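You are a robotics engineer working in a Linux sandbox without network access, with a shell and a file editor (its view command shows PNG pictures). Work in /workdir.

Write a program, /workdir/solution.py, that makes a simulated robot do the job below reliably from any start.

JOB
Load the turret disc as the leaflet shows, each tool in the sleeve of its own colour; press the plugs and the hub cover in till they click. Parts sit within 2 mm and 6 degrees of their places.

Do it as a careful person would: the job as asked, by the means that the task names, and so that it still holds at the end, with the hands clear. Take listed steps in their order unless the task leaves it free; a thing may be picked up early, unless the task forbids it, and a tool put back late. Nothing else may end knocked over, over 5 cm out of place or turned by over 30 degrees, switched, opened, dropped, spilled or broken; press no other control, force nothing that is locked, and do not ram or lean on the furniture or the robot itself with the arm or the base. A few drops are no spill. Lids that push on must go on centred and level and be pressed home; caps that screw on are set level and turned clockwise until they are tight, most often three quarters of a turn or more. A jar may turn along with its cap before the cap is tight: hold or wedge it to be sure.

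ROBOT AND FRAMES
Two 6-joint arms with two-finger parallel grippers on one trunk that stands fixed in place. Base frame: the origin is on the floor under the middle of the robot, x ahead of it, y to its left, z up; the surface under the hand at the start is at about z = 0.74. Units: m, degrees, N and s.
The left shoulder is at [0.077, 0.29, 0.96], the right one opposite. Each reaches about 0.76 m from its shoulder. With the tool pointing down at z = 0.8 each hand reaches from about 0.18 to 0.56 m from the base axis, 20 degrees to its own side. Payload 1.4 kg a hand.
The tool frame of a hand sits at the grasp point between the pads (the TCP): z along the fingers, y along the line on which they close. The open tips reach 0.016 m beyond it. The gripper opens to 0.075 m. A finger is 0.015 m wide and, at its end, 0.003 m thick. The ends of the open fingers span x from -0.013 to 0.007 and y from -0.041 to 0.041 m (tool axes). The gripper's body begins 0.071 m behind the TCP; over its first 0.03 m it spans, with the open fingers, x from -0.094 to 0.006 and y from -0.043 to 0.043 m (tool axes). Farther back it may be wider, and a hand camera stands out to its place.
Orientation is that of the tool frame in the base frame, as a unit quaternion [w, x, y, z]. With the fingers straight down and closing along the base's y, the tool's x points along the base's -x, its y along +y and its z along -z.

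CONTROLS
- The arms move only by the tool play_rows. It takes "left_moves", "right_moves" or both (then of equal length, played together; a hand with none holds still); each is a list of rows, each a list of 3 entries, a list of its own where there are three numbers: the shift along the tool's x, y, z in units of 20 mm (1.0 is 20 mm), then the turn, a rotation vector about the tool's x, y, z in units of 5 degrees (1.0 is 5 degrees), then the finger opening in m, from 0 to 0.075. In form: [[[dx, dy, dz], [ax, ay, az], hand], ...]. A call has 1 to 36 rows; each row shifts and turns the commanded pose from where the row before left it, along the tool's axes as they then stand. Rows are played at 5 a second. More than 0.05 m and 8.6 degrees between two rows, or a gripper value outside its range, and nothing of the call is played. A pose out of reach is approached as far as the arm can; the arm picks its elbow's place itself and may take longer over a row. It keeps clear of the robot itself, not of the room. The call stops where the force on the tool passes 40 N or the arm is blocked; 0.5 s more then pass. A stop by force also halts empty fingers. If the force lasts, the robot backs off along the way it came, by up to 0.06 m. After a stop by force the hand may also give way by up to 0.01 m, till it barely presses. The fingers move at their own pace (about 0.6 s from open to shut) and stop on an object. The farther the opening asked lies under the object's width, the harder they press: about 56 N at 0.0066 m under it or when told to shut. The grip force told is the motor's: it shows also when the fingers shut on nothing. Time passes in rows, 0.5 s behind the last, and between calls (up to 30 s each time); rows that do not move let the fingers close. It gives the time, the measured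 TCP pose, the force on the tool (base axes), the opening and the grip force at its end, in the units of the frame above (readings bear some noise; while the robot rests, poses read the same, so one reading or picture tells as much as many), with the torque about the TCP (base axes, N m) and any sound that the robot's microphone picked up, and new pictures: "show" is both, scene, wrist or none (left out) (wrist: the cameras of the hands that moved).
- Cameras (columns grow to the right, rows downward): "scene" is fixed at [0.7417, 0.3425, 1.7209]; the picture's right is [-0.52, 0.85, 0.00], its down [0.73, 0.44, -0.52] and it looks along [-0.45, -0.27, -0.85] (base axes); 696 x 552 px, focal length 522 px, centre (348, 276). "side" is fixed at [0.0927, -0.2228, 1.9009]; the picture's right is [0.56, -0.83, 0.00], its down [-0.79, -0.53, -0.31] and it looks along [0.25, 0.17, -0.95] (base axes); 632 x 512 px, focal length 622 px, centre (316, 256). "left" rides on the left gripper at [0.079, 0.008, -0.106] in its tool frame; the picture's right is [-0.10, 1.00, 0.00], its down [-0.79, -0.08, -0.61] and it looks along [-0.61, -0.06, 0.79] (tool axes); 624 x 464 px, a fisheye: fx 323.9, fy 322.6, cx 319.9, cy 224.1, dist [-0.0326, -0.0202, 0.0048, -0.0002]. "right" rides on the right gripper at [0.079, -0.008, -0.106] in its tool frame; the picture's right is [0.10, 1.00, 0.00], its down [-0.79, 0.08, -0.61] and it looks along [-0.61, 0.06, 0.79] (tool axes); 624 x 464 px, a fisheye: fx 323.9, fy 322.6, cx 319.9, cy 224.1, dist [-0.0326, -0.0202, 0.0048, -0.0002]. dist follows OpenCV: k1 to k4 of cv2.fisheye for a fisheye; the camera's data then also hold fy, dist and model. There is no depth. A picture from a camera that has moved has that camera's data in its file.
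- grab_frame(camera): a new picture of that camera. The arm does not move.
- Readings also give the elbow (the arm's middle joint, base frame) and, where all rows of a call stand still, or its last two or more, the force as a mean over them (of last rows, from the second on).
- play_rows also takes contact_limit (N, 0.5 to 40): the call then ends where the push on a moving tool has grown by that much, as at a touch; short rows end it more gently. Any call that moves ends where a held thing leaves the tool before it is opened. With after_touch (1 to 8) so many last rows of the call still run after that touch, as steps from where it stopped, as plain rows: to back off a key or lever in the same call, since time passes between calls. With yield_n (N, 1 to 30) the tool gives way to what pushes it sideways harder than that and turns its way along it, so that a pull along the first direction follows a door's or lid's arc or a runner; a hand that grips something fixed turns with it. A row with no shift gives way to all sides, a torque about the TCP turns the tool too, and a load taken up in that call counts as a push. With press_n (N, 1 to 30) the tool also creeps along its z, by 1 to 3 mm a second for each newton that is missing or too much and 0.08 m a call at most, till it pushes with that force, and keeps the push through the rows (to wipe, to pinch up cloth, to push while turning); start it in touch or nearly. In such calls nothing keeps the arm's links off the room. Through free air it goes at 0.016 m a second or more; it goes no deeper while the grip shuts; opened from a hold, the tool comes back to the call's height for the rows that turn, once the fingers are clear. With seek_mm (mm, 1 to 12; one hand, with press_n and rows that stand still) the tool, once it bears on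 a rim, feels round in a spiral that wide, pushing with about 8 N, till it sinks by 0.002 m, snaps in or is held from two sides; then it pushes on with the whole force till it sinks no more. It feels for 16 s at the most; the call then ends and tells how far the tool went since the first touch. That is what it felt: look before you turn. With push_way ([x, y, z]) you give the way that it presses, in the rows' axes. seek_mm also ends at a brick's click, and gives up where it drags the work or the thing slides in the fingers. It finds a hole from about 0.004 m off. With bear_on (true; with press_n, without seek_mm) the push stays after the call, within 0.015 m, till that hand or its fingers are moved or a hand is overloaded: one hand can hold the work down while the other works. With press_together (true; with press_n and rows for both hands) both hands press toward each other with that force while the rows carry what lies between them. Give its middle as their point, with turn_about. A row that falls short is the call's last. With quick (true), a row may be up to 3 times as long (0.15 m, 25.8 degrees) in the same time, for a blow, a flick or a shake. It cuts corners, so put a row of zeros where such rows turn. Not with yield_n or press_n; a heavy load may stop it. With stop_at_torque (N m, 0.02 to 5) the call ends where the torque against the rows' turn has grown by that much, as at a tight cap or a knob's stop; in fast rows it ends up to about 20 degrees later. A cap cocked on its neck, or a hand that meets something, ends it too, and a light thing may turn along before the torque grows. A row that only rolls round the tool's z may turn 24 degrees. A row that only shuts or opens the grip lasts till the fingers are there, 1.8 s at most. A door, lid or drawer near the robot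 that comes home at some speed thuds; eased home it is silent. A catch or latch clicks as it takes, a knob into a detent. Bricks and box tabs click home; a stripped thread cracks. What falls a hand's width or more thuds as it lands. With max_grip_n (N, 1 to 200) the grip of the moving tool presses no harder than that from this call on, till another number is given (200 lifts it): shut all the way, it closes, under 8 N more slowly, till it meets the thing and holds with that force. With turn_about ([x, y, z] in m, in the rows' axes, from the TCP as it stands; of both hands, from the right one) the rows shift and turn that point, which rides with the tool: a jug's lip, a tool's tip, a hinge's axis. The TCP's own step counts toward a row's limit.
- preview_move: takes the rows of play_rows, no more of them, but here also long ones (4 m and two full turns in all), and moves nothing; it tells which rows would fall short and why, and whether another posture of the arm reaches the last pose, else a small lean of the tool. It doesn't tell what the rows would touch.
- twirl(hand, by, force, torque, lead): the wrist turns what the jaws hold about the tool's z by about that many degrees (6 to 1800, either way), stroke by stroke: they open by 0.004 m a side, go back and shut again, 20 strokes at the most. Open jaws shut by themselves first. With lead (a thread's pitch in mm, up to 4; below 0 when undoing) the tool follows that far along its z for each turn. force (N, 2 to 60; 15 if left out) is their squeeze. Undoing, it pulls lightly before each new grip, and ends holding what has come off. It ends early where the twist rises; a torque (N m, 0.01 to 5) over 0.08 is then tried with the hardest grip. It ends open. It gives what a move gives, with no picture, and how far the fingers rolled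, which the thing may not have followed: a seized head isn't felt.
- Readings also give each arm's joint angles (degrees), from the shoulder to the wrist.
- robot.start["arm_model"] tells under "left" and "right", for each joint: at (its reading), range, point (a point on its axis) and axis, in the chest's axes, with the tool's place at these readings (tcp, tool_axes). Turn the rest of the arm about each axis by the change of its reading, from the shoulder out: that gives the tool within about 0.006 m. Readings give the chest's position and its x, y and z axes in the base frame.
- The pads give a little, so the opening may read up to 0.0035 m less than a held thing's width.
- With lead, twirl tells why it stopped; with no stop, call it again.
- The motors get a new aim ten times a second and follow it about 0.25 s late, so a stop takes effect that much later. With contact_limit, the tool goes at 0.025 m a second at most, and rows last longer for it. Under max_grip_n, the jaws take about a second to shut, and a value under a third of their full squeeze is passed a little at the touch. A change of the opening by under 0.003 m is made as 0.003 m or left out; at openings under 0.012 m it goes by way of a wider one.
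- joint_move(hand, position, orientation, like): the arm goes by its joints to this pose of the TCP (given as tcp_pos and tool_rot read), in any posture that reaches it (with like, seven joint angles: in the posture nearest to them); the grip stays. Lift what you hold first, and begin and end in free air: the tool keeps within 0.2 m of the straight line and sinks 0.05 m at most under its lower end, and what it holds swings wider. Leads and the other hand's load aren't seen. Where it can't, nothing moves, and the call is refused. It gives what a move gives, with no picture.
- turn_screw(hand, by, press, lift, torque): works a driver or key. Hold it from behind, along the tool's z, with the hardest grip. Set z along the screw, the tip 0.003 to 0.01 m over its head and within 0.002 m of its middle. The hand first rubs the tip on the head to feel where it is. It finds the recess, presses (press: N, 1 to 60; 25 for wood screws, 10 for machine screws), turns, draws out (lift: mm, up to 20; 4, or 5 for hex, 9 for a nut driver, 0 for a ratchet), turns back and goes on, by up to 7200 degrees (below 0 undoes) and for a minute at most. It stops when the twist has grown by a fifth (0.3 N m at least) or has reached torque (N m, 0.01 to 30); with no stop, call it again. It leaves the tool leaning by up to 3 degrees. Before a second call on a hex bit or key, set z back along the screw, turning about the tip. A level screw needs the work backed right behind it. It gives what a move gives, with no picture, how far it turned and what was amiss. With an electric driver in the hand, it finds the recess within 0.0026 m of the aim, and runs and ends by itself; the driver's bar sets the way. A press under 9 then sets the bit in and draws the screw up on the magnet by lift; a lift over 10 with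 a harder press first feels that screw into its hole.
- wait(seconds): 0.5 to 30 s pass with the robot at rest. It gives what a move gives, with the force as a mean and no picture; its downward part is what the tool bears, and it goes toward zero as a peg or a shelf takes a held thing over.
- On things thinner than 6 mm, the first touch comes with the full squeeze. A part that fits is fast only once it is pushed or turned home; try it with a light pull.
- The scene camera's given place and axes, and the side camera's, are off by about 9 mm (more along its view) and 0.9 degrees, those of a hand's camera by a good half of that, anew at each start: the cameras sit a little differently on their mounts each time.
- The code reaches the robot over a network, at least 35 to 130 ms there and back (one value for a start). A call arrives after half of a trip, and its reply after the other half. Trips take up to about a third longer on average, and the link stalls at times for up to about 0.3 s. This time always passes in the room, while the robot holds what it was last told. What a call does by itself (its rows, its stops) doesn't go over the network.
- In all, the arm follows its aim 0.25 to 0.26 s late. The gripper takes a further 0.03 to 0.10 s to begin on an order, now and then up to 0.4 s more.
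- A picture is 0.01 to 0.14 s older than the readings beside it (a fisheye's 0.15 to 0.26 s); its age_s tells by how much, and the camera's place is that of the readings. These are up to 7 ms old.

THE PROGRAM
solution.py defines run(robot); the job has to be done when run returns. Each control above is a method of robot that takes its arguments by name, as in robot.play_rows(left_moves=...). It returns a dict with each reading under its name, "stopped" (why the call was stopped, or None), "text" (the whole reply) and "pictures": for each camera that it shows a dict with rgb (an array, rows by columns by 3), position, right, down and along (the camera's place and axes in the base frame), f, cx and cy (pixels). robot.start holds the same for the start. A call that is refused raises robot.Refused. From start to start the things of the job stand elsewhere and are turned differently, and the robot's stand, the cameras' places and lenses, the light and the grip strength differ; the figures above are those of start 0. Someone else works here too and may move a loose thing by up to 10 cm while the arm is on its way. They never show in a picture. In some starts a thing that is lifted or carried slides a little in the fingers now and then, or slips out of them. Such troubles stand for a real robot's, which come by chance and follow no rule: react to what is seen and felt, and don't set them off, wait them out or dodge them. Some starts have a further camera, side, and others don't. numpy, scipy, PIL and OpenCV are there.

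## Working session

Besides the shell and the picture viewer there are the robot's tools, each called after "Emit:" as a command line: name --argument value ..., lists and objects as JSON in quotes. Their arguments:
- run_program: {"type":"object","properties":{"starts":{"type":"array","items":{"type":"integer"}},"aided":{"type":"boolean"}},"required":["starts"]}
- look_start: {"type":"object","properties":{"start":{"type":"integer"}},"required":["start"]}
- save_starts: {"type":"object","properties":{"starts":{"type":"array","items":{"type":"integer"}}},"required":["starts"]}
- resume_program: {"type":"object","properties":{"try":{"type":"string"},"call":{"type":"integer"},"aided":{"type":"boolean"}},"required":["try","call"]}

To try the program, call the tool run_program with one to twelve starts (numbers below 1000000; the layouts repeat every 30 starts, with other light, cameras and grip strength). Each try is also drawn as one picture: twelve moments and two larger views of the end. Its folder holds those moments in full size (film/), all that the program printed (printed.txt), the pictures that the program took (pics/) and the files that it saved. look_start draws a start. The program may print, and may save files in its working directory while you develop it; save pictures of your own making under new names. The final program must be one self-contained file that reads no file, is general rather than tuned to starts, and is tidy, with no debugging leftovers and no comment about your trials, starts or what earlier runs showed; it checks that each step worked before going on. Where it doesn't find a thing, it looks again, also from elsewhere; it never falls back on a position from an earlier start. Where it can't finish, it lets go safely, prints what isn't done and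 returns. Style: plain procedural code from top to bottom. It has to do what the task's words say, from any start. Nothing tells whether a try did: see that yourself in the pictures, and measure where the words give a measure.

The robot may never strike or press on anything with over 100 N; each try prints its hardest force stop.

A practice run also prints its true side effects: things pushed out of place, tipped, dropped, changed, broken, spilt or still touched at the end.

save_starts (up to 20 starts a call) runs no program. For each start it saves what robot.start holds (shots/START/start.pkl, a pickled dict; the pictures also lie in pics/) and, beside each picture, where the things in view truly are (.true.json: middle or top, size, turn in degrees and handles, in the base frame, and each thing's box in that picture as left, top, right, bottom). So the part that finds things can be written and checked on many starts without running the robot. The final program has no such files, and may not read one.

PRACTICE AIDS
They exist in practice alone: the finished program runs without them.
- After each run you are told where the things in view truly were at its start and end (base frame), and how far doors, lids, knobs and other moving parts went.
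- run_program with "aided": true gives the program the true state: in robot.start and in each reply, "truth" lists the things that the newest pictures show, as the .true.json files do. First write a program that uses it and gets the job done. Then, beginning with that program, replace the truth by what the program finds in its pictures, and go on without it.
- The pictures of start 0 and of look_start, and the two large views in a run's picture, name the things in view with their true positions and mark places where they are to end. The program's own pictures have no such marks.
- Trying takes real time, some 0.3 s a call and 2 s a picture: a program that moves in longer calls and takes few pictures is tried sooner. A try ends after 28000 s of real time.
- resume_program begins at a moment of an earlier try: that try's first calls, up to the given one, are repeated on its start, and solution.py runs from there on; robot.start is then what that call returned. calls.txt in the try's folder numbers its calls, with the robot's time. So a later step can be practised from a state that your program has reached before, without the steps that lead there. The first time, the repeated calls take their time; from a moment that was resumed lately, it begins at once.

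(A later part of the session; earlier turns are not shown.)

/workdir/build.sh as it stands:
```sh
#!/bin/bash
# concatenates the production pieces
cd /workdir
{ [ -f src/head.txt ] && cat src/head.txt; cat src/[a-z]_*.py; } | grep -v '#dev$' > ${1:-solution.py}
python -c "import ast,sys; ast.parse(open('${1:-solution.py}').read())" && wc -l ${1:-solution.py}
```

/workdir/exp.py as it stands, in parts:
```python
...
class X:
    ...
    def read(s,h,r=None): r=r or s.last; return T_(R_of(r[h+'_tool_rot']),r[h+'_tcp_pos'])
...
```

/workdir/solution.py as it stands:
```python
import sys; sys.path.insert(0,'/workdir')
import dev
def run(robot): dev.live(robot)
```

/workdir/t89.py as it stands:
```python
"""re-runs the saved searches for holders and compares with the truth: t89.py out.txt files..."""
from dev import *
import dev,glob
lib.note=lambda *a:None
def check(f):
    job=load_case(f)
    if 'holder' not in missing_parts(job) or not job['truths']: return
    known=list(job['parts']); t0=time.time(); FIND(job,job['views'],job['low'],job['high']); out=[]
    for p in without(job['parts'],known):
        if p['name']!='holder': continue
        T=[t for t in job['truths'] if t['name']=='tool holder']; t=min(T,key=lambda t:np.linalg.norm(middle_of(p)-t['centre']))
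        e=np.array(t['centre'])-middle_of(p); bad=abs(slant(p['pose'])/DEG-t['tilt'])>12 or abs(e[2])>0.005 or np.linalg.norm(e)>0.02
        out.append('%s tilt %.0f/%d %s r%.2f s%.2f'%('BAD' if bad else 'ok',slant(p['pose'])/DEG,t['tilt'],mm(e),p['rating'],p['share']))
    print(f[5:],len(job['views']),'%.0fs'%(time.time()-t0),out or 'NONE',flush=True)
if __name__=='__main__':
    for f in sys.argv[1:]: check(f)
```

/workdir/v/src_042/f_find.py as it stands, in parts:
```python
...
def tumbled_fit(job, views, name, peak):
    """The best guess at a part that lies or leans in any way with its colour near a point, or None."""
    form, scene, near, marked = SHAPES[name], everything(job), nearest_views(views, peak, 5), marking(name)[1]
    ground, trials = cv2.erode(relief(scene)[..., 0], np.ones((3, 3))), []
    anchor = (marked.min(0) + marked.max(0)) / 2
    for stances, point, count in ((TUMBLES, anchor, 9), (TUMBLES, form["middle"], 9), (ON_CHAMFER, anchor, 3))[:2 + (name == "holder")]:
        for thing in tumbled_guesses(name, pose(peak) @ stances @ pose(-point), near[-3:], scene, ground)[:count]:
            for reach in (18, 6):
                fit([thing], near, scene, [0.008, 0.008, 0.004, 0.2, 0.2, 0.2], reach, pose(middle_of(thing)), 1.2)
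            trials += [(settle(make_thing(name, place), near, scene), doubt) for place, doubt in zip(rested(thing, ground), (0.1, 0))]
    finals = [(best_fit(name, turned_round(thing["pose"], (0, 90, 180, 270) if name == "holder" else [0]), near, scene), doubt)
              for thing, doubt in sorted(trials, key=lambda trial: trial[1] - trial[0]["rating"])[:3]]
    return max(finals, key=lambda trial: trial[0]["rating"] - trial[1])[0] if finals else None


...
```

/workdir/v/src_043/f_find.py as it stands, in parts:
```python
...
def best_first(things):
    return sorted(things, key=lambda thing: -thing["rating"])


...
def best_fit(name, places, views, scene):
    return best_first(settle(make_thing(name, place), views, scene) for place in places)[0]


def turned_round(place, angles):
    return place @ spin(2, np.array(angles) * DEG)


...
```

```bash
cd /workdir && while pgrep -f t89.py >/dev/null; do sleep 5; done; for f in old new; do echo $f ok $(grep -o "'ok" v/hc_$f.txt | wc -l) BAD $(grep -o "'BAD" v/hc_$f.txt | wc -l) NONE $(grep -c NONE v/hc_$f.txt); done; paste -d'\n' v/hc_old.txt v/hc_new.txt | awk 'NR%2{a=$0;next}{if(a~/BAD|NONE/||$0~/BAD|NONE/){print a; print "   " $0}}' | cut -c1-150
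```

```text
old ok 38 BAD 9 NONE 36
new ok 39 BAD 8 NONE 36
033_start66/find_0323.pkl 5 15s ['BAD tilt 90/90 (24.0 -8.7 0.1) r1.30 s0.69']
   033_start66/find_0323.pkl 5 27s ['BAD tilt 90/90 (24.0 -8.7 0.1) r1.31 s0.69']
033_start66/find_0401.pkl 8 1s ['BAD tilt 0/0 (37.5 -11.8 0.0) r1.22 s0.78']
   033_start66/find_0401.pkl 8 1s ['BAD tilt 0/0 (37.5 -11.8 0.0) r1.22 s0.78']
033_start66/find_0514.pkl 5 16s ['BAD tilt 0/0 (12.7 -18.9 -0.2) r1.34 s0.81']
   033_start66/find_0514.pkl 5 25s ['BAD tilt 0/0 (12.7 -18.9 -0.2) r1.34 s0.81']
033_start66/find_0575.pkl 5 11s ['BAD tilt 90/90 (27.5 -9.6 -0.0) r1.39 s0.74']
   033_start66/find_0575.pkl 5 20s ['BAD tilt 90/90 (27.5 -9.6 -0.0) r1.40 s0.74']
033_start66/find_0601.pkl 8 6s ['BAD tilt 90/90 (25.1 -12.0 -0.2) r1.53 s0.77']
   033_start66/find_0601.pkl 8 9s ['BAD tilt 90/90 (25.1 -12.0 -0.0) r1.52 s0.77']
033_start69/find_0441.pkl 5 16s NONE
   033_start69/find_0441.pkl 5 28s NONE
033_start69/find_0597.pkl 5 16s ['BAD tilt 90/90 (20.0 -2.1 0.0) r1.42 s0.77']
   033_start69/find_0597.pkl 5 29s ['BAD tilt 90/90 (20.0 -2.1 0.1) r1.42 s0.77']
033_start69/find_0698.pkl 8 8s NONE
   033_start69/find_0698.pkl 8 10s NONE
033_start69/find_0784.pkl 5 22s NONE
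   033_start69/find_0784.pkl 5 24s NONE
033_start69/find_0814.pkl 8 9s NONE
   033_start69/find_0814.pkl 8 10s NONE
033_start69/find_0910.pkl 5 16s NONE
   033_start69/find_0910.pkl 5 24s NONE
033_start69/find_1013.pkl 5 6s NONE
   033_start69/find_1013.pkl 5 5s NONE
033_start69/find_1046.pkl 8 9s NONE
   033_start69/find_1046.pkl 8 8s NONE
033_start69/find_1168.pkl 5 15s NONE
   033_start69/find_1168.pkl 5 19s NONE
033_start69/find_1189.pkl 8 15s NONE
   033_start69/find_1189.pkl 8 26s NONE
033_start69/find_1299.pkl 5 7s NONE
   033_start69/find_1299.pkl 5 7s NONE
033_start71/find_0653.pkl 5 12s NONE
   033_start71/find_0653.pkl 5 25s NONE
033_start71/find_0771.pkl 5 14s NONE
   033_start71/find_0771.pkl 5 16s NONE
033_start71/find_0810.pkl 8 22s NONE
   033_start71/find_0810.pkl 8 35s NONE
033_start71/find_0942.pkl 5 22s NONE
   033_start71/find_0942.pkl 5 31s NONE
033_start71/find_0972.pkl 8 14s NONE
   033_start71/find_0972.pkl 8 17s NONE
033_start71/find_1085.pkl 5 23s NONE
   033_start71/find_1085.pkl 5 28s NONE
033_start73/find_0520.pkl 5 6s ['BAD tilt 90/176 (0.3 -5.2 15.0) r1.25 s0.54']
   033_start73/find_0520.pkl 5 10s ['BAD tilt 180/176 (-13.6 -19.4 1.9) r1.36 s0.69']
033_start73/find_0618.pkl 8 6s ['BAD tilt 180/180 (-11.7 -19.1 -0.1) r1.44 s0.71']
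   033_start73/find_0618.pkl 8 11s ['BAD tilt 180/180 (-11.7 -19.1 -0.1) r1.44 s0.70']
033_start77/find_1010.pkl 5 1s NONE
   033_start77/find_1010.pkl 5 1s NONE
033_start77/find_1157.pkl 5 12s NONE
   033_start77/find_1157.pkl 5 17s NONE
039_start187/find_0585.pkl 8 6s NONE
   039_start187/find_0585.pkl 8 9s NONE
039_start187/find_0665.pkl 8 21s NONE
   039_start187/find_0665.pkl 8 20s NONE
039_start187/find_0844.pkl 5 9s NONE
   039_start187/find_0844.pkl 5 8s NONE
039_start187/find_0937.pkl 5 21s NONE
   039_start187/find_0937.pkl 5 25s NONE
039_start187/find_0992.pkl 8 19s NONE
   039_start187/find_0992.pkl 8 23s NONE
039_start187/find_1082.pkl 5 16s NONE
   039_start187/find_1082.pkl 5 15s NONE
039_start187/find_1154.pkl 8 19s NONE
   039_start187/find_1154.pkl 8 29s NONE
039_start187/find_1222.pkl 5 19s NONE
   039_start187/find_1222.pkl 5 18s NONE
039_start187/find_1268.pkl 8 15s NONE
   039_start187/find_1268.pkl 8 22s NONE
039_start187/find_1359.pkl 5 22s NONE
   039_start187/find_1359.pkl 5 32s NONE
039_start190/find_0477.pkl 5 4s NONE
   039_start190/find_0477.pkl 5 5s NONE
039_start190/find_0591.pkl 8 23s NONE
   039_start190/find_0591.pkl 8 40s NONE
039_start190/find_0712.pkl 5 23s NONE
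   039_start190/find_0712.pkl 5 33s NONE
039_start190/find_0789.pkl 8 16s NONE
   039_start190/find_0789.pkl 8 22s NONE
039_start192/find_0633.pkl 8 14s ['BAD tilt 90/90 (22.2 -22.5 -0.3) r0.98 s0.60']
   039_start192/find_0633.pkl 8 18s ['ok tilt 90/90 (-1.8 4.3 -0.3) r1.39 s0.76']
039_start206/find_0646.pkl 5 23s NONE
   039_start206/find_0646.pkl 5 23s NONE
039_start206/find_0769.pkl 8 9s NONE
   039_start206/find_0769.pkl 8 9s NONE
039_start206/find_0911.pkl 8 23s NONE
   039_start206/find_0911.pkl 8 24s NONE
039_start206/find_1020.pkl 5 21s NONE
   039_start206/find_1020.pkl 5 25s NONE
```

```bash
cd /workdir && pgrep -fa t89.py; diff -r src v/src_043 | grep -v pycache | head; sed -n '/^def rested/,/^def fits_poorly/p' src/f_find.py
```

```text
def rested(thing, ground):
    """Two poses for a fitted thing: rolled level as it leans, and rocked on till it rests on what is under it."""
    form, turn = thing["shape"], thing["pose"][:3, :3]
    bearing, tilt = np.arctan2(turn[1, 2], turn[0, 2]), slant(thing["pose"])
    roll = heading(inverse(spin(2, bearing) @ spin(1, tilt)) @ thing["pose"]) * (thing["kind"] == "holder")
    step = np.pi / 4 if abs(np.cos(2 * roll)) < 0.4 else np.pi / 2
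    roll = np.round(roll / step) * step if np.sin(tilt) > 0.5 else roll
    rocks, balance = np.linspace(-50, 50, 201) * DEG, form["balance"]
    places = pose(carry(thing["pose"], balance)) @ spin(2, bearing) @ spin(1, tilt + rocks) @ spin(2, roll) @ pose(-balance)
    gaps = gap_under(form, places, ground)
    rest = np.where(gaps == maximum_filter(gaps, 21), np.abs(rocks), 9).argmin()
    return places[100], raised(places[rest], -gaps[rest])


def marking(name):
    """The colour by which a part is searched for, and the corners of what has that colour."""
    form = SHAPES[name]
    colour = next(part["colour"] for part in form["solids"] if COLOURS[part["colour"]] not in form["unmarked"])
    return colour, np.concatenate([part["corners"] for part in form["solids"] if part["colour"] == colour])


def tumbled_guesses(name, places, views, scene, ground):
    """The part at those of these poses that are near the ground, the likeliest first and none much like another."""
    gaps, chosen = gap_under(SHAPES[name], places, ground), []
    guesses = [make_thing(name, place) for place in raised(places, -gaps)[np.abs(gaps) < 0.014]]
    for guess in sorted(guesses, key=lambda guess: -agreement(guess, views, scene)[0]):
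        if all(guess["pose"][:3, 2] @ other["pose"][:3, 2] < np.cos(20 * DEG) for other in chosen):
            chosen.append(guess)
    return chosen


def free_fit(thing, views, scene):
    """Lets a thing shift and turn in all ways till it suits the pictures, and rates it."""
    for reach in (18, 6):
        result = fit([thing], views, scene, [0.008, 0.008, 0.004, 0.2, 0.2, 0.2], reach, pose(middle_of(thing)), 1.2)
    return rated(thing, views, scene, result)


def tumbled_fit(job, views, name, peak):
    """The best guess at a part that lies or leans in any way with its colour near a point, or None."""
    form, scene, near, marked = SHAPES[name], everything(job), nearest_views(views, peak, 5), marking(name)[1]
    ground, anchor = cv2.erode(relief(scene)[..., 0], np.ones((3, 3))), (marked.min(0) + marked.max(0)) / 2
    fitted = [free_fit(guess, near, scene) for point in (anchor, form["middle"])
              for guess in tumbled_guesses(name, pose(peak) @ TUMBLES @ pose(-point), near[-3:], scene, ground)[:9]]
    for thing in best_first(fitted)[:3] if name == "holder" else ():
        places = thing["pose"] @ pose(anchor) @ CUBE_TURNS @ pose(-anchor)
        fitted += [free_fit(make_thing(name, place), near, scene) for place in places[np.abs(gap_under(form, places, ground)) < 0.014]]
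    trials = [(settle(make_thing(name, place), near, scene), doubt) for thing in best_first(fitted)[:18]
              for place, doubt in zip(rested(thing, ground), (0.1, 0))]
    return max(trials, key=lambda trial: trial[0]["rating"] - trial[1])[0] if trials else None


def fallen_candidates(job, chart, views, name, count):
    """Rated guesses at parts of one name, in any stance."""
    colour, marked = marking(name)
    peaks = [peak for peak in colour_peaks(chart, colour, np.ptp(marked[:, 0])) if is_in_reach(job, peak)]
    return filter(None, [tumbled_fit(job, views, name, peak) for peak in peaks[:count + 2]])


def fits_poorly(thing):
```

```bash
cd /workdir && export OMP_NUM_THREADS=1 OPENBLAS_NUM_THREADS=1 && python - <<'EOF'
s=open('src/f_find.py').read()
old='''    return max(trials, key=lambda trial: trial[0]["rating"] - trial[1])[0] if trials else None
'''
new='''    finals = [(best_fit(name, turned_round(thing["pose"], (0, 90, 180, 270) if name == "holder" else [0]), near, scene), doubt)
              for thing, doubt in sorted(trials, key=lambda trial: trial[1] - trial[0]["rating"])[:3]]
    return max(finals, key=lambda trial: trial[0]["rating"] - trial[1])[0] if finals else None
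'''
assert old in s
s=s.replace(old,new).replace('for thing in best_first(fitted)[:3] if name == "holder"','for thing in best_first(fitted)[:4] if name == "holder"')
open('src/f_find.py','w').write(s)
EOF
(python t89.py runs/039_start202/find_02*.pkl runs/039_start202/find_030*.pkl > v/a.txt &); python t89.py runs/039_start202/find_036*.pkl runs/039_start202/find_038*.pkl runs/039_start192/find_0633.pkl runs/033_start73/find_0520.pkl; sleep 20; cat v/a.txt
```

```text
039_start202/find_0364.pkl 5 34s ['BAD tilt 163/65 (9.1 2.8 -19.6) r1.36 s0.69', 'ok tilt 90/90 (-0.6 8.2 -0.4) r1.30 s0.77']
039_start202/find_0367.pkl 8 42s ['ok tilt 61/65 (-0.5 6.3 -2.8) r1.14 s0.56']
039_start202/find_0383.pkl 23 65s ['ok tilt 90/90 (-0.8 8.3 -0.3) r1.35 s0.78', 'ok tilt 61/65 (-0.3 6.1 -2.6) r1.15 s0.58']
039_start202/find_0388.pkl 26 14s ['ok tilt 90/90 (-0.7 8.2 -0.6) r1.40 s0.75']
039_start192/find_0633.pkl 8 29s ['ok tilt 90/90 (-1.8 4.3 -0.3) r1.39 s0.76']
033_start73/find_0520.pkl 5 12s ['BAD tilt 180/176 (-13.6 -19.4 1.9) r1.37 s0.69']
039_start202/find_0220.pkl 5 39s ['ok tilt 61/65 (0.9 5.4 -2.7) r1.23 s0.67']
039_start202/find_0224.pkl 8 45s ['ok tilt 61/65 (-0.2 5.8 -2.7) r1.14 s0.57']
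039_start202/find_0288.pkl 5 30s ['ok tilt 90/90 (-0.4 8.7 -0.4) r1.33 s0.77']
039_start202/find_0292.pkl 8 12s ['ok tilt 90/90 (-0.3 8.8 -0.6) r1.36 s0.73']
039_start202/find_0302.pkl 5 38s ['ok tilt 61/65 (0.8 5.8 -2.6) r1.24 s0.67']
039_start202/find_0306.pkl 8 43s NONE
```

```bash
cd /workdir && cat src/head.txt src/b_arm.py src/i_move.py
```

```text
"""Loads the turret disc as the leaflet shows: hub cover, plugs, holders, sleeves, tools.

The hands' cameras look round, and solid models of the things are fitted to the pictures. The disc serves as the
reference by which the arms' errors are learnt. Each part is then seen again, taken, measured in the fingers, dipped
into its bore, slid home or pressed till it clicks, and measured in its seat. A part that has been moved or has
slipped is searched for; one that has fallen over is stood up, and one that is out of reach is first shoved nearer.

All that is known is kept in plain dicts:
  job    the robot, both arms, the disc, the fixtures and the parts
  arm    its model, its readings and command, its learnt errors, the part that it holds and the grip on that
  thing  a name, a shape and a pose in the base frame
  view   a picture with the pose of its camera and of the hand in it
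  plan   an arm, a part, a grasp in the part's axes and a goal
"""


# ---------------------------------------------------------------- where a hand truly is

# Per arm: 6 joint offsets, 4 sags (rad per 100 N m), 6 for the camera's mount, 6 for the arm's foot.
TUNE_MEAN = np.r_[np.zeros(6), 0.04, -0.2, 0.8, 1.7, np.zeros(10), -0.65 * DEG, 0]
TUNE_SPREAD = np.r_[np.array([0.8, 0.8, 0.8, 2, 2, 3]) * DEG, 0.08, 0.15, 0.4, 0.8,
                    0.004, 0.004, 0.007, [0.4 * DEG] * 3, 0.001, 0.001, 0.002, 0.4 * DEG, 0.4 * DEG, 0.01 * DEG]
BACKLASH = 0.12 * DEG
STIFFNESS = np.array([80, 80, 80, 10, 10, 10])


def gravity_load(arm, q):
    frames = joint_frames(arm, q)
    at = [f[..., :3, 3] for f in frames]
    masses = (((at[2] + at[3]) / 2, 1.0, 2), (at[3], 0.5, 3), (at[4], 0.4, 4), ((frames[5] @ [-0.044, 0, -0.1, 1])[..., :3], 0.7, 5))
    return np.stack([sum((np.cross(centre - at[j], -9.81 * kg * UP) * frames[j][..., :3, axis]).sum(-1)
                         for centre, kg, link in masses if link >= j) for j, axis in ((1, 1), (2, 1), (3, 1), (4, 0))], -1)


def joint_error(arm, q, slack, tune):
    error = tune[:6] + 0 * q
    error[..., 1:5] += gravity_load(arm, q) * tune[6:10] / 100
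    error[..., 0] -= BACKLASH * slack
    return error


def foot_error(arm, tune):
    return pose(arm["base"]) @ from_six(tune[16:]) @ pose(-arm["base"])


def modelled_tool(arm, q, slack, tune):
    return foot_error(arm, tune) @ forward(arm, q + joint_error(arm, q, slack, tune))


def camera_mount(arm, tune):
    return arm["mount"] @ from_six(tune[10:16])


def tool_now(arm):
    return arm["nudge"] @ modelled_tool(arm, arm["joints"], arm["slack"], arm["tune"])


def readings_for(arm, tool):
    """The joint readings at which the tool truly has this pose."""
    q = joints_for(arm, inverse(arm["nudge"] @ foot_error(arm, arm["tune"])) @ tool)
    return q - joint_error(arm, q, arm["slack"], arm["tune"])


def joint_room(arm, q):
    room = np.minimum(q - arm["limits"][:, 0], arm["limits"][:, 1] - q).min(-1)
    return np.where(np.isnan(room), -1.0, room)


def push_offsets(arm, q, point):
    """How far each joint must be commanded past its angle for each newton of downward push at a point."""
    frames = joint_frames(arm, q)
    axes = [(frames[min(k, 4)][:3, axis], frames[min(k, 4)][:3, 3]) for k, axis in enumerate((2, 1, 1, 1, 0, 2))]
    return np.array([-np.cross(axis, point - pivot)[2] for axis, pivot in axes]) / STIFFNESS


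def tool_pose(place, facing, lean):
    """A tool pose whose fingers point down and, by lean, toward the compass direction facing."""
    return pose(place) @ spin(2, facing) @ spin(1, -np.asarray(lean)) @ DOWN


def told_camera(picture):
    axes = np.stack([picture["right"], picture["down"], picture["along"]], 1)
    return pose(picture["position"], Rotation.from_matrix(axes).as_matrix())


def told_tool(reply, hand):
    return pose(reply[hand + "_tcp_pos"], Rotation.from_quat(np.roll(reply[hand + "_tool_rot"], -1)).as_matrix())


def take_readings(arm, reply):
    """Updates an arm's joint readings. A picture's camera place has more digits than the tool's pose, so it is preferred."""
    hand = arm["hand"]
    told = told_tool(reply, hand)
    if hand in reply["pictures"]:
        camera = told_camera(reply["pictures"][hand])
        arm["pictures"] += 1
        arm["mount"] = arm["mount"] @ from_six(to_six(inverse(told @ arm["mount"]) @ camera) / arm["pictures"])
        told = camera @ inverse(arm["mount"])
    q = joints_for(arm, told)
    arm["slack"] = np.clip(arm["slack"] + (q[0] - arm["joints"][0]) / BACKLASH, -1, 1)
    arm.update(joints=q, width=reply[hand + "_width"])


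def start_arm(start, hand):
    """An arm with all that is kept track of about it."""
    arm, told = make_arm(start, hand), told_tool(start, hand)
    arm.update(joints=joints_for(arm, told), command=joints_for(arm, told), trail=np.zeros(6), slack=0.0, opening=WIDEST)
    arm.update(tune=TUNE_MEAN.copy(), nudge=np.eye(4), mount=inverse(told) @ told_camera(start["pictures"][hand]), pictures=0)
    arm.update(side=1 if hand == "left" else -1, parked=True, held=None, barred=[])
    take_readings(arm, start)
    return arm


# ---------------------------------------------------------------- moving

class Dropped(Exception):
    """The held part has left the hand, or has caught on something and must be let go."""


def rows_along(arm, path, opening):
    tools = forward(arm, np.concatenate([arm["command"][None], path]))
    steps = to_six(inverse(tools[:-1]) @ tools[1:])
    return {arm["hand"] + "_moves": [[(s[:3] / 0.02).tolist(), (s[3:] / (5 * DEG)).tolist(), float(opening)] for s in steps]}


def come_to_rest(job, arm, reply):
    """After a call was cut short, makes the pose that the hand has got to its commanded pose."""
    hand = arm["hand"]
    arm["command"], arm["trail"] = arm["joints"], np.zeros(6)
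    try:
        job["robot"].joint_move(hand=hand, position=reply[hand + "_tcp_pos"], orientation=reply[hand + "_tool_rot"],
                                like=reply[hand + "_joint angles"])
    except job["robot"].Refused:
        job["robot"].wait(seconds=0.5)


def play(job, arm, path, picture=False):
    """Commands these joint angles, one set a row, and returns the last reply, with "short" set if the arm did not get through.

    Raises Dropped if the hand has lost its load."""
    path = np.array(list(path) + [path[-1]] * 2 * picture)
    while len(path):
        batch, path = path[:36], path[36:]
        show = "wrist" if picture and not len(path) else "none"
        reply = job["robot"].play_rows(**rows_along(arm, batch, arm["opening"]), show=show)
        for each in job["arms"]:
            take_readings(each, reply)
        sounds = [line for line in reply["text"].split("\n") if line.startswith("heard")]
        job["clicked"] |= any("snap" in sound or "click" in sound for sound in sounds)
        arm["command"] = batch[-1]
        note_reply(job, arm, reply)  #dev
        reply["short"] = bool(reply["stopped"]) or "out of reach" in reply["text"]
        if reply["short"]:
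            come_to_rest(job, arm, reply)
        if arm["held"] and (arm["width"] < arm["held_width"] / 2 or "left the tool" in reply["text"]):
            raise Dropped
        if reply["short"]:
            return dict(play(job, arm, [arm["command"]], True), stopped=reply["stopped"], short=True) if picture else reply
    return reply


def joint_path(arm, stops, pace=1.0):
    """Joint angles along straight lines through the stops, eased in and out and spaced to suit the rows."""
    fine = np.concatenate([stops[:1]] + [np.linspace(a, b, 40)[1:] for a, b in zip(stops[:-1], stops[1:])])
    tools = forward(arm, fine)
    steps = to_six(inverse(tools[:-1]) @ tools[1:])
    rows = np.maximum(np.linalg.norm(steps[:, :3], axis=1) / 0.04, np.linalg.norm(steps[:, 3:], axis=1) / (7.5 * DEG)) / pace
    rows = np.maximum(rows, np.abs(np.diff(fine[:, 1:4], axis=0)).max(1) / (5.5 * DEG))
    rows = np.r_[0, np.cumsum(rows + 1e-9)]
    count = int(np.ceil(rows[-1])) + 2
    speed = np.minimum(np.minimum(np.arange(1, count + 1), np.arange(count, 0, -1)) / 2.5, 1)
    speed = speed if speed.sum() >= rows[-1] else np.insert(speed, count // 2, 1)
    return np.stack([np.interp(np.cumsum(speed) / speed.sum() * rows[-1], rows, joint) for joint in fine.T], 1)


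def set_opening(job, arm, opening, picture=False):
    arm["opening"] = opening
    return play(job, arm, [arm["command"]], picture)


def swing(job, arm, stops, picture=False, pace=1.0):
    """Moves through these joint angles, leaving out those that the arm cannot take."""
    stops = [np.clip(q, *arm["commands"].T) for q in stops if not np.isnan(q).any()]
    return play(job, arm, joint_path(arm, np.array([arm["command"], *stops]), pace), picture)


def round_foot(arm, azimuth, radius, height, turn, lean):
    """A tool pose given about the arm's foot, with the angles in degrees toward the arm's own side."""
    azimuth = arm["side"] * azimuth * DEG
    return tool_pose([*(arm["base"] + radius * ring(1, azimuth)[0])[:2], height], azimuth + arm["side"] * turn * DEG, lean * DEG)


# ---------------------------------------------------------------- getting about

RISES = np.arange(0, 0.3, 0.02)
LOWEST_CRUISE = TABLE + 0.1


def cruise_room(arm, maps, q, opening):
    """How many margins the hand and its load keep at these joint readings, with height to spare for sagging and sliding."""
    tools = modelled_tool(arm, q, 0, arm["tune"])
    points = [hand_points(arm, q, tools, max(arm["width"], opening))]
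    if arm["held"]:
        points.append(carry(tools @ arm["grip"], arm["held"]["shape"]["corners"]) - 0.02 * UP)
    return clearance(maps, np.concatenate(points, -2) - 0.015 * UP)


def column(arm, maps, tool, opening):
    """Joint readings from a pose straight up as far as the arm goes, and the index from which the hand is clear of all things."""
    q = leaning_readings(arm, raised(tool, RISES), 3 * DEG)
    q = q[:np.r_[np.isnan(q[:, 0]), True].argmax()] if not np.isnan(q[0, 0]) else arm["joints"][None]
    return q, min(len(q) - 1, np.r_[cruise_room(arm, maps, q, opening) == len(MARGINS), True].argmax())


def drawn_in(arm, q):
    """Joint readings that hold the hand high and near the arm's foot, in the same direction as these."""
    return joints_for(arm, round_foot(arm, arm["side"] * q[0] / DEG, 0.3, 1.04, 0, 10))


def step_clear(job, arm):
    """Takes a small step away from what stands close beside the hand or its load, so that neither catches on rising."""
    tool, steps = tool_now(arm), np.concatenate([np.zeros((1, 3)), 0.005 * ring(8), 0.01 * ring(12)]) + 0.002 * UP
    points = [hand_points(arm, arm["joints"], tool, arm["width"])]
    if arm["held"]:
        points.append(carry(tool @ arm["grip"], arm["held"]["shape"]["corners"]) + 0.004 * UP)
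    best = np.minimum(clearance(relief(others(job, arm["held"])), np.concatenate(points) + steps[:, None]), 4).argmax()
    if best:
        note("  way out", mm(steps[best]))  #dev
        glide(job, arm, pose(steps[best]) @ tool, pace=0.2)


def travel(job, arm, tool, picture=False, opening=0.0, spare=0.0):
    """Takes the hand straight up, then across by the lowest clear way, to a clear height over a pose; higher if it is blocked.

    Once they are clear, the fingers open at least so far."""
    make_way(job, arm)
    maps, opening = np.maximum(relief(others(job, arm["held"])), LOWEST_CRUISE) + spare, max(opening, arm["opening"])
    up, first = column(arm, maps, tool_now(arm), opening)
    arm.update(nudge=np.eye(4), trail=np.zeros(6), parked=False)
    down, last = column(arm, maps, tool, opening)
    ways = [(up[:first + k + 1], [], down[last:last + k + 1][::-1]) for k in range(8)]
    ways += [(up[:first + 3], [drawn_in(arm, up[0]), drawn_in(arm, down[0])], down[last:last + 3][::-1])]

    def room(way):
        stops = [way[0][-1], *way[1], way[2][0]]
        between = np.concatenate([np.linspace(a, b, 30)[1:-1] for a, b in zip(stops[:-1], stops[1:])])
        return cruise_room(arm, maps, between, opening).min()

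    rise, across, sink = next((way for way in ways if room(way) == len(MARGINS)), None) or max(ways[::-1], key=room)
    note("travel", arm["hand"], len(rise), len(across), len(sink), room((rise, across, sink)))  #dev
    reply = swing(job, arm, rise[1:], pace=0.6) if len(rise) > 1 else dict(short=False, stopped=None)
    if reply["stopped"] and spare and arm["held"]:
        raise Dropped
    if spare or not reply["short"]:
        arm["opening"] = opening
        reply = swing(job, arm, [*across, *sink], picture)
        arm["trail"] = arm["command"] - arm["joints"]
    if spare or not reply["short"]:
        return reply
    step_clear(job, arm)
    return travel(job, arm, tool, picture, opening, 0.06)


def park(job, arm):
    if not arm["parked"]:
        travel(job, arm, round_foot(arm, *PARKED))
        arm["parked"] = True


def make_way(job, arm):
    park(job, job["arms"][arm is job["arms"][0]])


def glide(job, arm, tool, picture=False, pace=0.4):
    """Moves the tool straight to a pose, allowing for how the arm trails its command."""
    start = tool_now(arm)
    shift, turn = tool[:3, 3] - start[:3, 3], to_six(inverse(start) @ tool)[3:]
    share = np.linspace(0, 1, 2 + int(np.linalg.norm(shift) / 0.012))[1:, None]
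    tools = pose(share * shift) @ start @ from_six(share * np.r_[0, 0, 0, turn])
    return swing(job, arm, leaning_readings(arm, tools) + arm["trail"], picture, pace)


def miss(arm, tool, point):
    """How far a point that rides with the tool is from where it would be at this pose."""
    return carry(tool_now(arm), point) - carry(tool, point)


def steer(job, arm, tool, point=PAD, within=0.0006):
    """Corrects what is left between the tool and a pose near by; returns what is then still left."""
    first = miss(arm, tool, point)
    for turn in range(3):
        arm["trail"], left = arm["command"] - arm["joints"], miss(arm, tool, point)
        blocked = turn > 1 and np.linalg.norm(left) > 0.006 and left @ first > 0
        if blocked or np.linalg.norm(left * [1, 1, within / 0.0015]) < within or glide(job, arm, tool)["short"]:
            break
    return miss(arm, tool, point)


def push(job, arm, places, force, picture=False):
    """Bears straight down on the held part with a force, while aiming it at these poses in turn."""
    offsets = push_offsets(arm, arm["joints"], carry(forward(arm, arm["joints"]), arm["grip"][:3, 3]))
    return swing(job, arm, readings_for(arm, np.array(places) @ inverse(arm["grip"])) + force * offsets, picture, 0.35)


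def is_allowed(job, arm, tool, opening):
    """Whether the hand may come down to a pose: none like it has been barred, and the robot lets it."""
    if any(np.linalg.norm(to_six(inverse(barred) @ tool) * [1, 1, 1, 0.04, 0.04, 0.04]) < 0.012 for barred in arm["barred"]):
        return False
    make_way(job, arm)
    q = leaning_readings(arm, raised(pose([-0.001, 0, 0]) @ tool, np.array([0.04, -0.001])))
    path = np.concatenate([np.linspace(arm["command"], q[0], 7)[1:], q[1:]])
    last_row_short = f" {len(path)} (row"
    return not np.isnan(path).any() and last_row_short not in job["robot"].preview_move(**rows_along(arm, path, opening))["text"]
```

```bash
cd /workdir && cp -r src v/src_044 && ./build.sh && awk 'length>136' solution.py | wc -l; grep -nE "note\(|mm\(|deg\(|true_state|keep_view|describe|mark_lost|dump|open\(|pickle|import " solution.py; python - <<'EOF'
import ast,builtins
src=open('/workdir/solution.py').read()
t=ast.parse(src)
defs={n.name for n in t.body if isinstance(n,(ast.FunctionDef,ast.ClassDef))}
for n in t.body:
    if isinstance(n,ast.Assign):
        for x in n.targets:
            defs|={y.id for y in ast.walk(x) if isinstance(y,ast.Name)}
used={n.id for n in ast.walk(t) if isinstance(n,ast.Name) and isinstance(n.ctx,ast.Load)}
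print('unused',defs-used)
stored={n.id for n in ast.walk(t) if isinstance(n,ast.Name) and isinstance(n.ctx,ast.Store)}|{a.arg for n in ast.walk(t) if isinstance(n,ast.arguments) for a in n.args+([n.vararg] if n.vararg else [])}
imp={a.asname or a.name for n in ast.walk(t) if isinstance(n,(ast.Import,ast.ImportFrom)) for a in n.names}
print('undefined',used-defs-stored-imp-set(dir(builtins)))
print('unused imports',imp-used)
for f in t.body:
    if isinstance(f,ast.FunctionDef):
        st={n.id for n in ast.walk(f) if isinstance(n,ast.Name) and isinstance(n.ctx,ast.Store)}|{a.arg for a in f.args.args}
        ld={n.id for n in ast.walk(f) if isinstance(n,ast.Name) and isinstance(n.ctx,ast.Load)}
        if st-ld-{'_'}: print(f.name,'unused locals',st-ld-{'_'})
EOF
```

```text
2088 solution.py
0
15:from itertools import product
17:import numpy as np
18:import cv2
19:from scipy.ndimage import gaussian_filter, gaussian_filter1d, maximum_filter
20:from scipy.optimize import least_squares
21:from scipy.spatial import ConvexHull
22:from scipy.spatial.transform import Rotation
unused {'run'}
undefined {'cost_without', 'unmarked'}
unused imports set()
```

```bash
cd /workdir && cat src/e_calib.py src/e_room.py src/g_survey.py | grep -v '#dev$'
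```

```text
# ---------------------------------------------------------------- learning how far the arms are off

def make_view(arm, picture):
    if "lens" not in arm:
        arm["lens"] = make_lens(picture)
    view = dict(arm=arm, lens=arm["lens"], rgb=picture["rgb"], joints=arm["joints"], slack=arm["slack"], width=arm["width"])
    return place_view(view, tool_now(arm))


def place_view(view, tool):
    view.update(tool=tool, camera=tool @ camera_mount(view["arm"], view["arm"]["tune"]), hand=gripper(tool, view["width"]))
    return view


def balance_colours(views):
    """Sets a camera's colour gains so that the table's wood has its usual colour."""
    table = np.stack(np.meshgrid(np.linspace(0.22, 0.6, 30), np.linspace(-0.5, 0.5, 60), [TABLE]), -1)[:, :, 0]
    rgb = np.concatenate([sample(view["rgb"], pixels(view, table)).reshape(-1, 3) for view in views]).astype(float)
    lit = rgb[rgb.min(1) > 20]
    warmth = lit[:, 0] / lit[:, 2]
    wood = lit[warmth > 0.8 * np.percentile(warmth, 80)]
    ratios = np.median(wood / wood[:, 1:2], 0)
    views[0]["lens"]["gain"] = np.array(PALETTE["wood"][:3]) / ratios / np.median(wood[:, 1])


def whitener(information, shift, turn):
    """Turns a pose's error into standard deviations, allowing for this much error that no picture reveals."""
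    spread = np.linalg.inv(information + np.eye(6)) + np.diag([shift] * 3 + [turn] * 3) ** 2
    return np.linalg.cholesky(np.linalg.inv(spread)).T


def note_disc(view, disc, result):
    """Keeps where the disc was seen from the camera."""
    view["arm"]["fixes"].append((view["joints"], view["slack"], inverse(disc["pose"]) @ view["camera"],
                                 whitener(result["information"], 0.0005, 0.1 * DEG)))


def note_fingers(views):
    """Finds the open fingers in the clearest of these pictures, and so where the camera sits on the hand."""
    trials = []
    for view in views:
        fingers = gripper(view["tool"], view["width"])[:2]
        for reach in (24, 12):
            result = fit(fingers, [dict(view, hand=view["hand"][2:])], [], [0.006] * 3 + [0.2 * DEG] * 3, reach, view["tool"])
        tool = fingers[0]["pose"] @ pose([0, -view["width"] / 2, 0])
        trials.append((result["share"], inverse(tool) @ view["camera"], whitener(result["information"], 0.0004, DEG)))
    views[0]["arm"]["finger_fixes"] = [max(trials, key=lambda trial: trial[0])[1:]]


def calibrate(job):
    """Fits both arms' errors and the disc's place to all that has been noted."""
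    size = len(TUNE_MEAN)

    def misfit(values):
        disc = pose([*values[-3:-1], TABLE]) @ spin(2, values[-1])
        parts = []
        for arm, tune in zip(job["arms"], values[:-3].reshape(2, size)):
            parts.append((tune - TUNE_MEAN) / TUNE_SPREAD)
            mount = camera_mount(arm, tune)
            joints, slack, seen, whiten = (np.array(x) for x in zip(*arm["fixes"]))
            errors = (whiten @ to_six(seen @ inverse(modelled_tool(arm, joints, slack, tune) @ mount) @ disc)[..., None])[..., 0]
            parts.append((errors / (1 + (errors ** 2).sum(1, keepdims=True) / 25) ** 0.35).ravel())
            parts += [whiten @ to_six(seen @ inverse(mount)) for seen, whiten in arm["finger_fixes"]]
        return np.concatenate(parts)

    disc = job["disc"]["pose"]
    first = np.concatenate([arm["tune"] for arm in job["arms"]] + [[*disc[:2, 3], heading(disc)]])
    values = least_squares(misfit, first, x_scale=np.r_[TUNE_SPREAD, TUNE_SPREAD, 0.01, 0.01, 0.01], max_nfev=15).x
    for arm, tune in zip(job["arms"], values[:-3].reshape(2, size)):
        arm["tune"] = tune
    job["disc"]["pose"] = pose([*values[-3:-1], TABLE]) @ spin(2, values[-1])


def spot_disc(view):
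    """Searches one picture for the disc; notes and returns it if it is there."""
    room = room_round(pose([0.4, 0, TABLE]))[:2]
    chart = make_chart([view], room[:1], (0.2, -0.4), (0.66, 0.4))
    for place in sweep(chart, SHAPES["disc"], raised(np.eye(4), TABLE), np.arange(-15, 16, 5) * DEG, 1):
        disc = make_thing("disc", place)
        for reach in (14, 6, 3):
            result = fit([disc], [view], room, [0.02] * 3 + [4 * DEG] * 3, reach, raised(disc["pose"], 0.06))
        if result["share"] > 0.5 and result["amount"] > 120:
            note_disc(view, disc, result)
            return disc


# ---------------------------------------------------------------- free room

CELL, MAP_CORNER, MAP_SIZE = 0.002, np.array([-0.4, -1.2]), (800, 1200)
MARGINS = (0.0, 0.002, 0.004, 0.007, 0.011, 0.017)


def relief(things):
    """Maps of the things' heights, widened by each of the margins."""
    tops = np.full(MAP_SIZE, TABLE, np.float32)
    for thing in things:
        for part in thing["shape"]["solids"] if thing["name"] != "table" else ():
            cells = (carry(thing["pose"], part["corners"])[:, :2] - MAP_CORNER) / CELL
            box = tuple(slice(int(a), int(b) + 2) for a, b in zip(cells.min(0), cells.max(0)))
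            planes = part["planes"] @ inverse(thing["pose"])
            rise = np.where(np.abs(planes[:, 2]) < 1e-4, 1e-4, planes[:, 2])
            levels = -((np.moveaxis(np.mgrid[box], 0, -1) * CELL + MAP_CORNER) @ planes[:, :2].T + planes[:, 3]) / rise
            top, bottom = levels[..., rise > 0].min(-1), levels[..., rise < 0].max(-1)
            tops[box] = np.maximum(tops[box], np.where(top > bottom, top, 0))
    discs = [np.hypot(*np.mgrid[-9:10, -9:10]) * CELL <= margin + CELL / 4 for margin in MARGINS]
    return np.stack([cv2.dilate(tops, disc.astype(np.uint8)) for disc in discs], -1)


def under(maps, points):
    cells = np.clip(np.nan_to_num((points[..., :2] - MAP_CORNER) / CELL + 0.5).astype(int), 0, np.array(MAP_SIZE) - 1)
    return maps[cells[..., 0], cells[..., 1]]


def clearance(maps, points):
    """How many of the margins all these points keep."""
    return (under(maps, points) < points[..., 2:]).all(-2).sum(-1)


def skin(solids, spacing):
    """Points spread over the solids' surfaces."""
    points = [part["corners"] for part in solids]
    for corners in points[:]:
        for a, b, c in corners[ConvexHull(corners).simplices]:
            count = int(np.linalg.norm([b - a, c - a, c - b], axis=1).max() / spacing) + 1
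            points.append([a + ((b - a) * i + (c - a) * j) / count for i in range(count + 1) for j in range(count + 1 - i)])
    points = np.concatenate(points)
    return points[np.unique(np.floor(points / spacing), axis=0, return_index=True)[1]]


FINGER_SKIN = np.concatenate([FINGERS[1]["solids"][0]["corners"], skin(FINGERS[1]["solids"][:1], 0.005),
                              skin(FINGERS[1]["solids"][1:], 0.009)])
PALM_SKIN = skin(PALM["solids"] + (block("dark", (0, 80), (-12, 12), (-122, -108)),), 0.013)
CAMERA_SKIN = skin([block("dark", (-11, 11), (-11, 11), (-22, 0))], 0.007)
WRIST_SKIN = carry(spin(1, np.pi / 2), skin([rod("dark", 62, -35, 98)], 0.02))


def hand_points(arm, q, tools, *widths):
    """Points all over the fingers at these openings, the hand, its camera and the wrist; taken lower, the farther from the tips."""
    fingers = [(FINGER_SKIN + [0, width / 2, 0]) * [1, side, 1] for width in widths for side in (1, -1)]
    local = np.concatenate(fingers + [PALM_SKIN, carry(arm["mount"], CAMERA_SKIN)])
    doubt = 0.0005 + 0.035 * np.hypot(local[:, 0], local[:, 2] - 0.013)
    return np.concatenate([carry(tools, local) - doubt[:, None] * UP, carry(joint_frames(arm, q)[4], WRIST_SKIN) - 0.01 * UP], -2)


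def leaning_readings(arm, tools, room=DEG):
    """Joint readings for these poses, each leaned outward as far as is needed to keep the joints in range."""
    x, y, _ = (tools[:, :3, 3] - arm["base"]).T
    about = pose(tools[:, :3, 3]) @ spin(2, np.arctan2(y, x))
    q = readings_for(arm, about[:, None] @ spin(1, -np.arange(0, 50, 0.25) * DEG) @ (inverse(about) @ tools)[:, None])
    fits = joint_room(arm, q) > room
    return np.where(fits.any(1)[:, None], q[np.arange(len(q)), fits.argmax(1)], np.nan)


# ---------------------------------------------------------------- looking round

# Tool poses about an arm's foot: azimuth, radius, height, turn and lean.
PARKED = (45, 0.26, 1.02, 0, 0)
ROUND = ((48, 0.27, 1.0, 0, -4), (22, 0.26, 1.0, -12, -5), (-10, 0.25, 1.0, 0, -6), (-45, 0.28, 1.0, 0, -3), (-52, 0.43, 0.96, 20, 12),
         (-28, 0.42, 0.96, -35, 10), (-12, 0.42, 0.96, 5, 11), (15, 0.42, 0.96, 0, 10), (42, 0.42, 0.96, 0, 10))
SECOND_ROUND = tuple((azimuth, 0.3, height, 0, lean) for height, lean in ((0.98, 0), (1.05, 15)) for azimuth in (-55, -40, -25, -10))


def seen_in(arm, reply):
    return make_view(arm, reply["pictures"][arm["hand"]])


def look_round(job, stops):
    """Takes each hand's camera through these stops, while the other hand is parked."""
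    views = []
    for arm in job["arms"]:
        views += [seen_in(arm, swing(job, arm, [joints_for(arm, round_foot(arm, *stop))], True)) for stop in stops]
        swing(job, arm, [joints_for(arm, round_foot(arm, *PARKED))])
    return views


def first_look(job):
    views = [seen_in(arm, job["robot"].start) for arm in job["arms"]]
    for arm in job["arms"]:
        swing(job, arm, [joints_for(arm, round_foot(arm, *PARKED))])
    return views + look_round(job, ROUND)


def table_bounds(job):
    corners = carry(job["disc"]["pose"], SHAPES["table"]["corners"])
    return corners.min(0)[:2], corners.max(0)[:2]


def learn_room(job, views):
    """Calibrates the arms on the disc and finds what stands fixed; tells whether the disc was there."""
    for arm in job["arms"]:
        own = [view for view in views if view["arm"] is arm]
        balance_colours(own)
        note_fingers(own[:4])
        arm["fixes"] = []
    discs = [disc for disc in map(spot_disc, views) if disc]
    if not all(arm["fixes"] for arm in job["arms"]):
        return False
    job["disc"] = discs[len(discs) // 2]
    calibrate(job)
    for view in views:
        place_view(view, modelled_tool(view["arm"], view["joints"], view["slack"], view["arm"]["tune"]))
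    job["fixtures"] = room_round(job["disc"]["pose"])
    find_platform(job, views)
    find_fixtures(job, views, *table_bounds(job))
    return True
```

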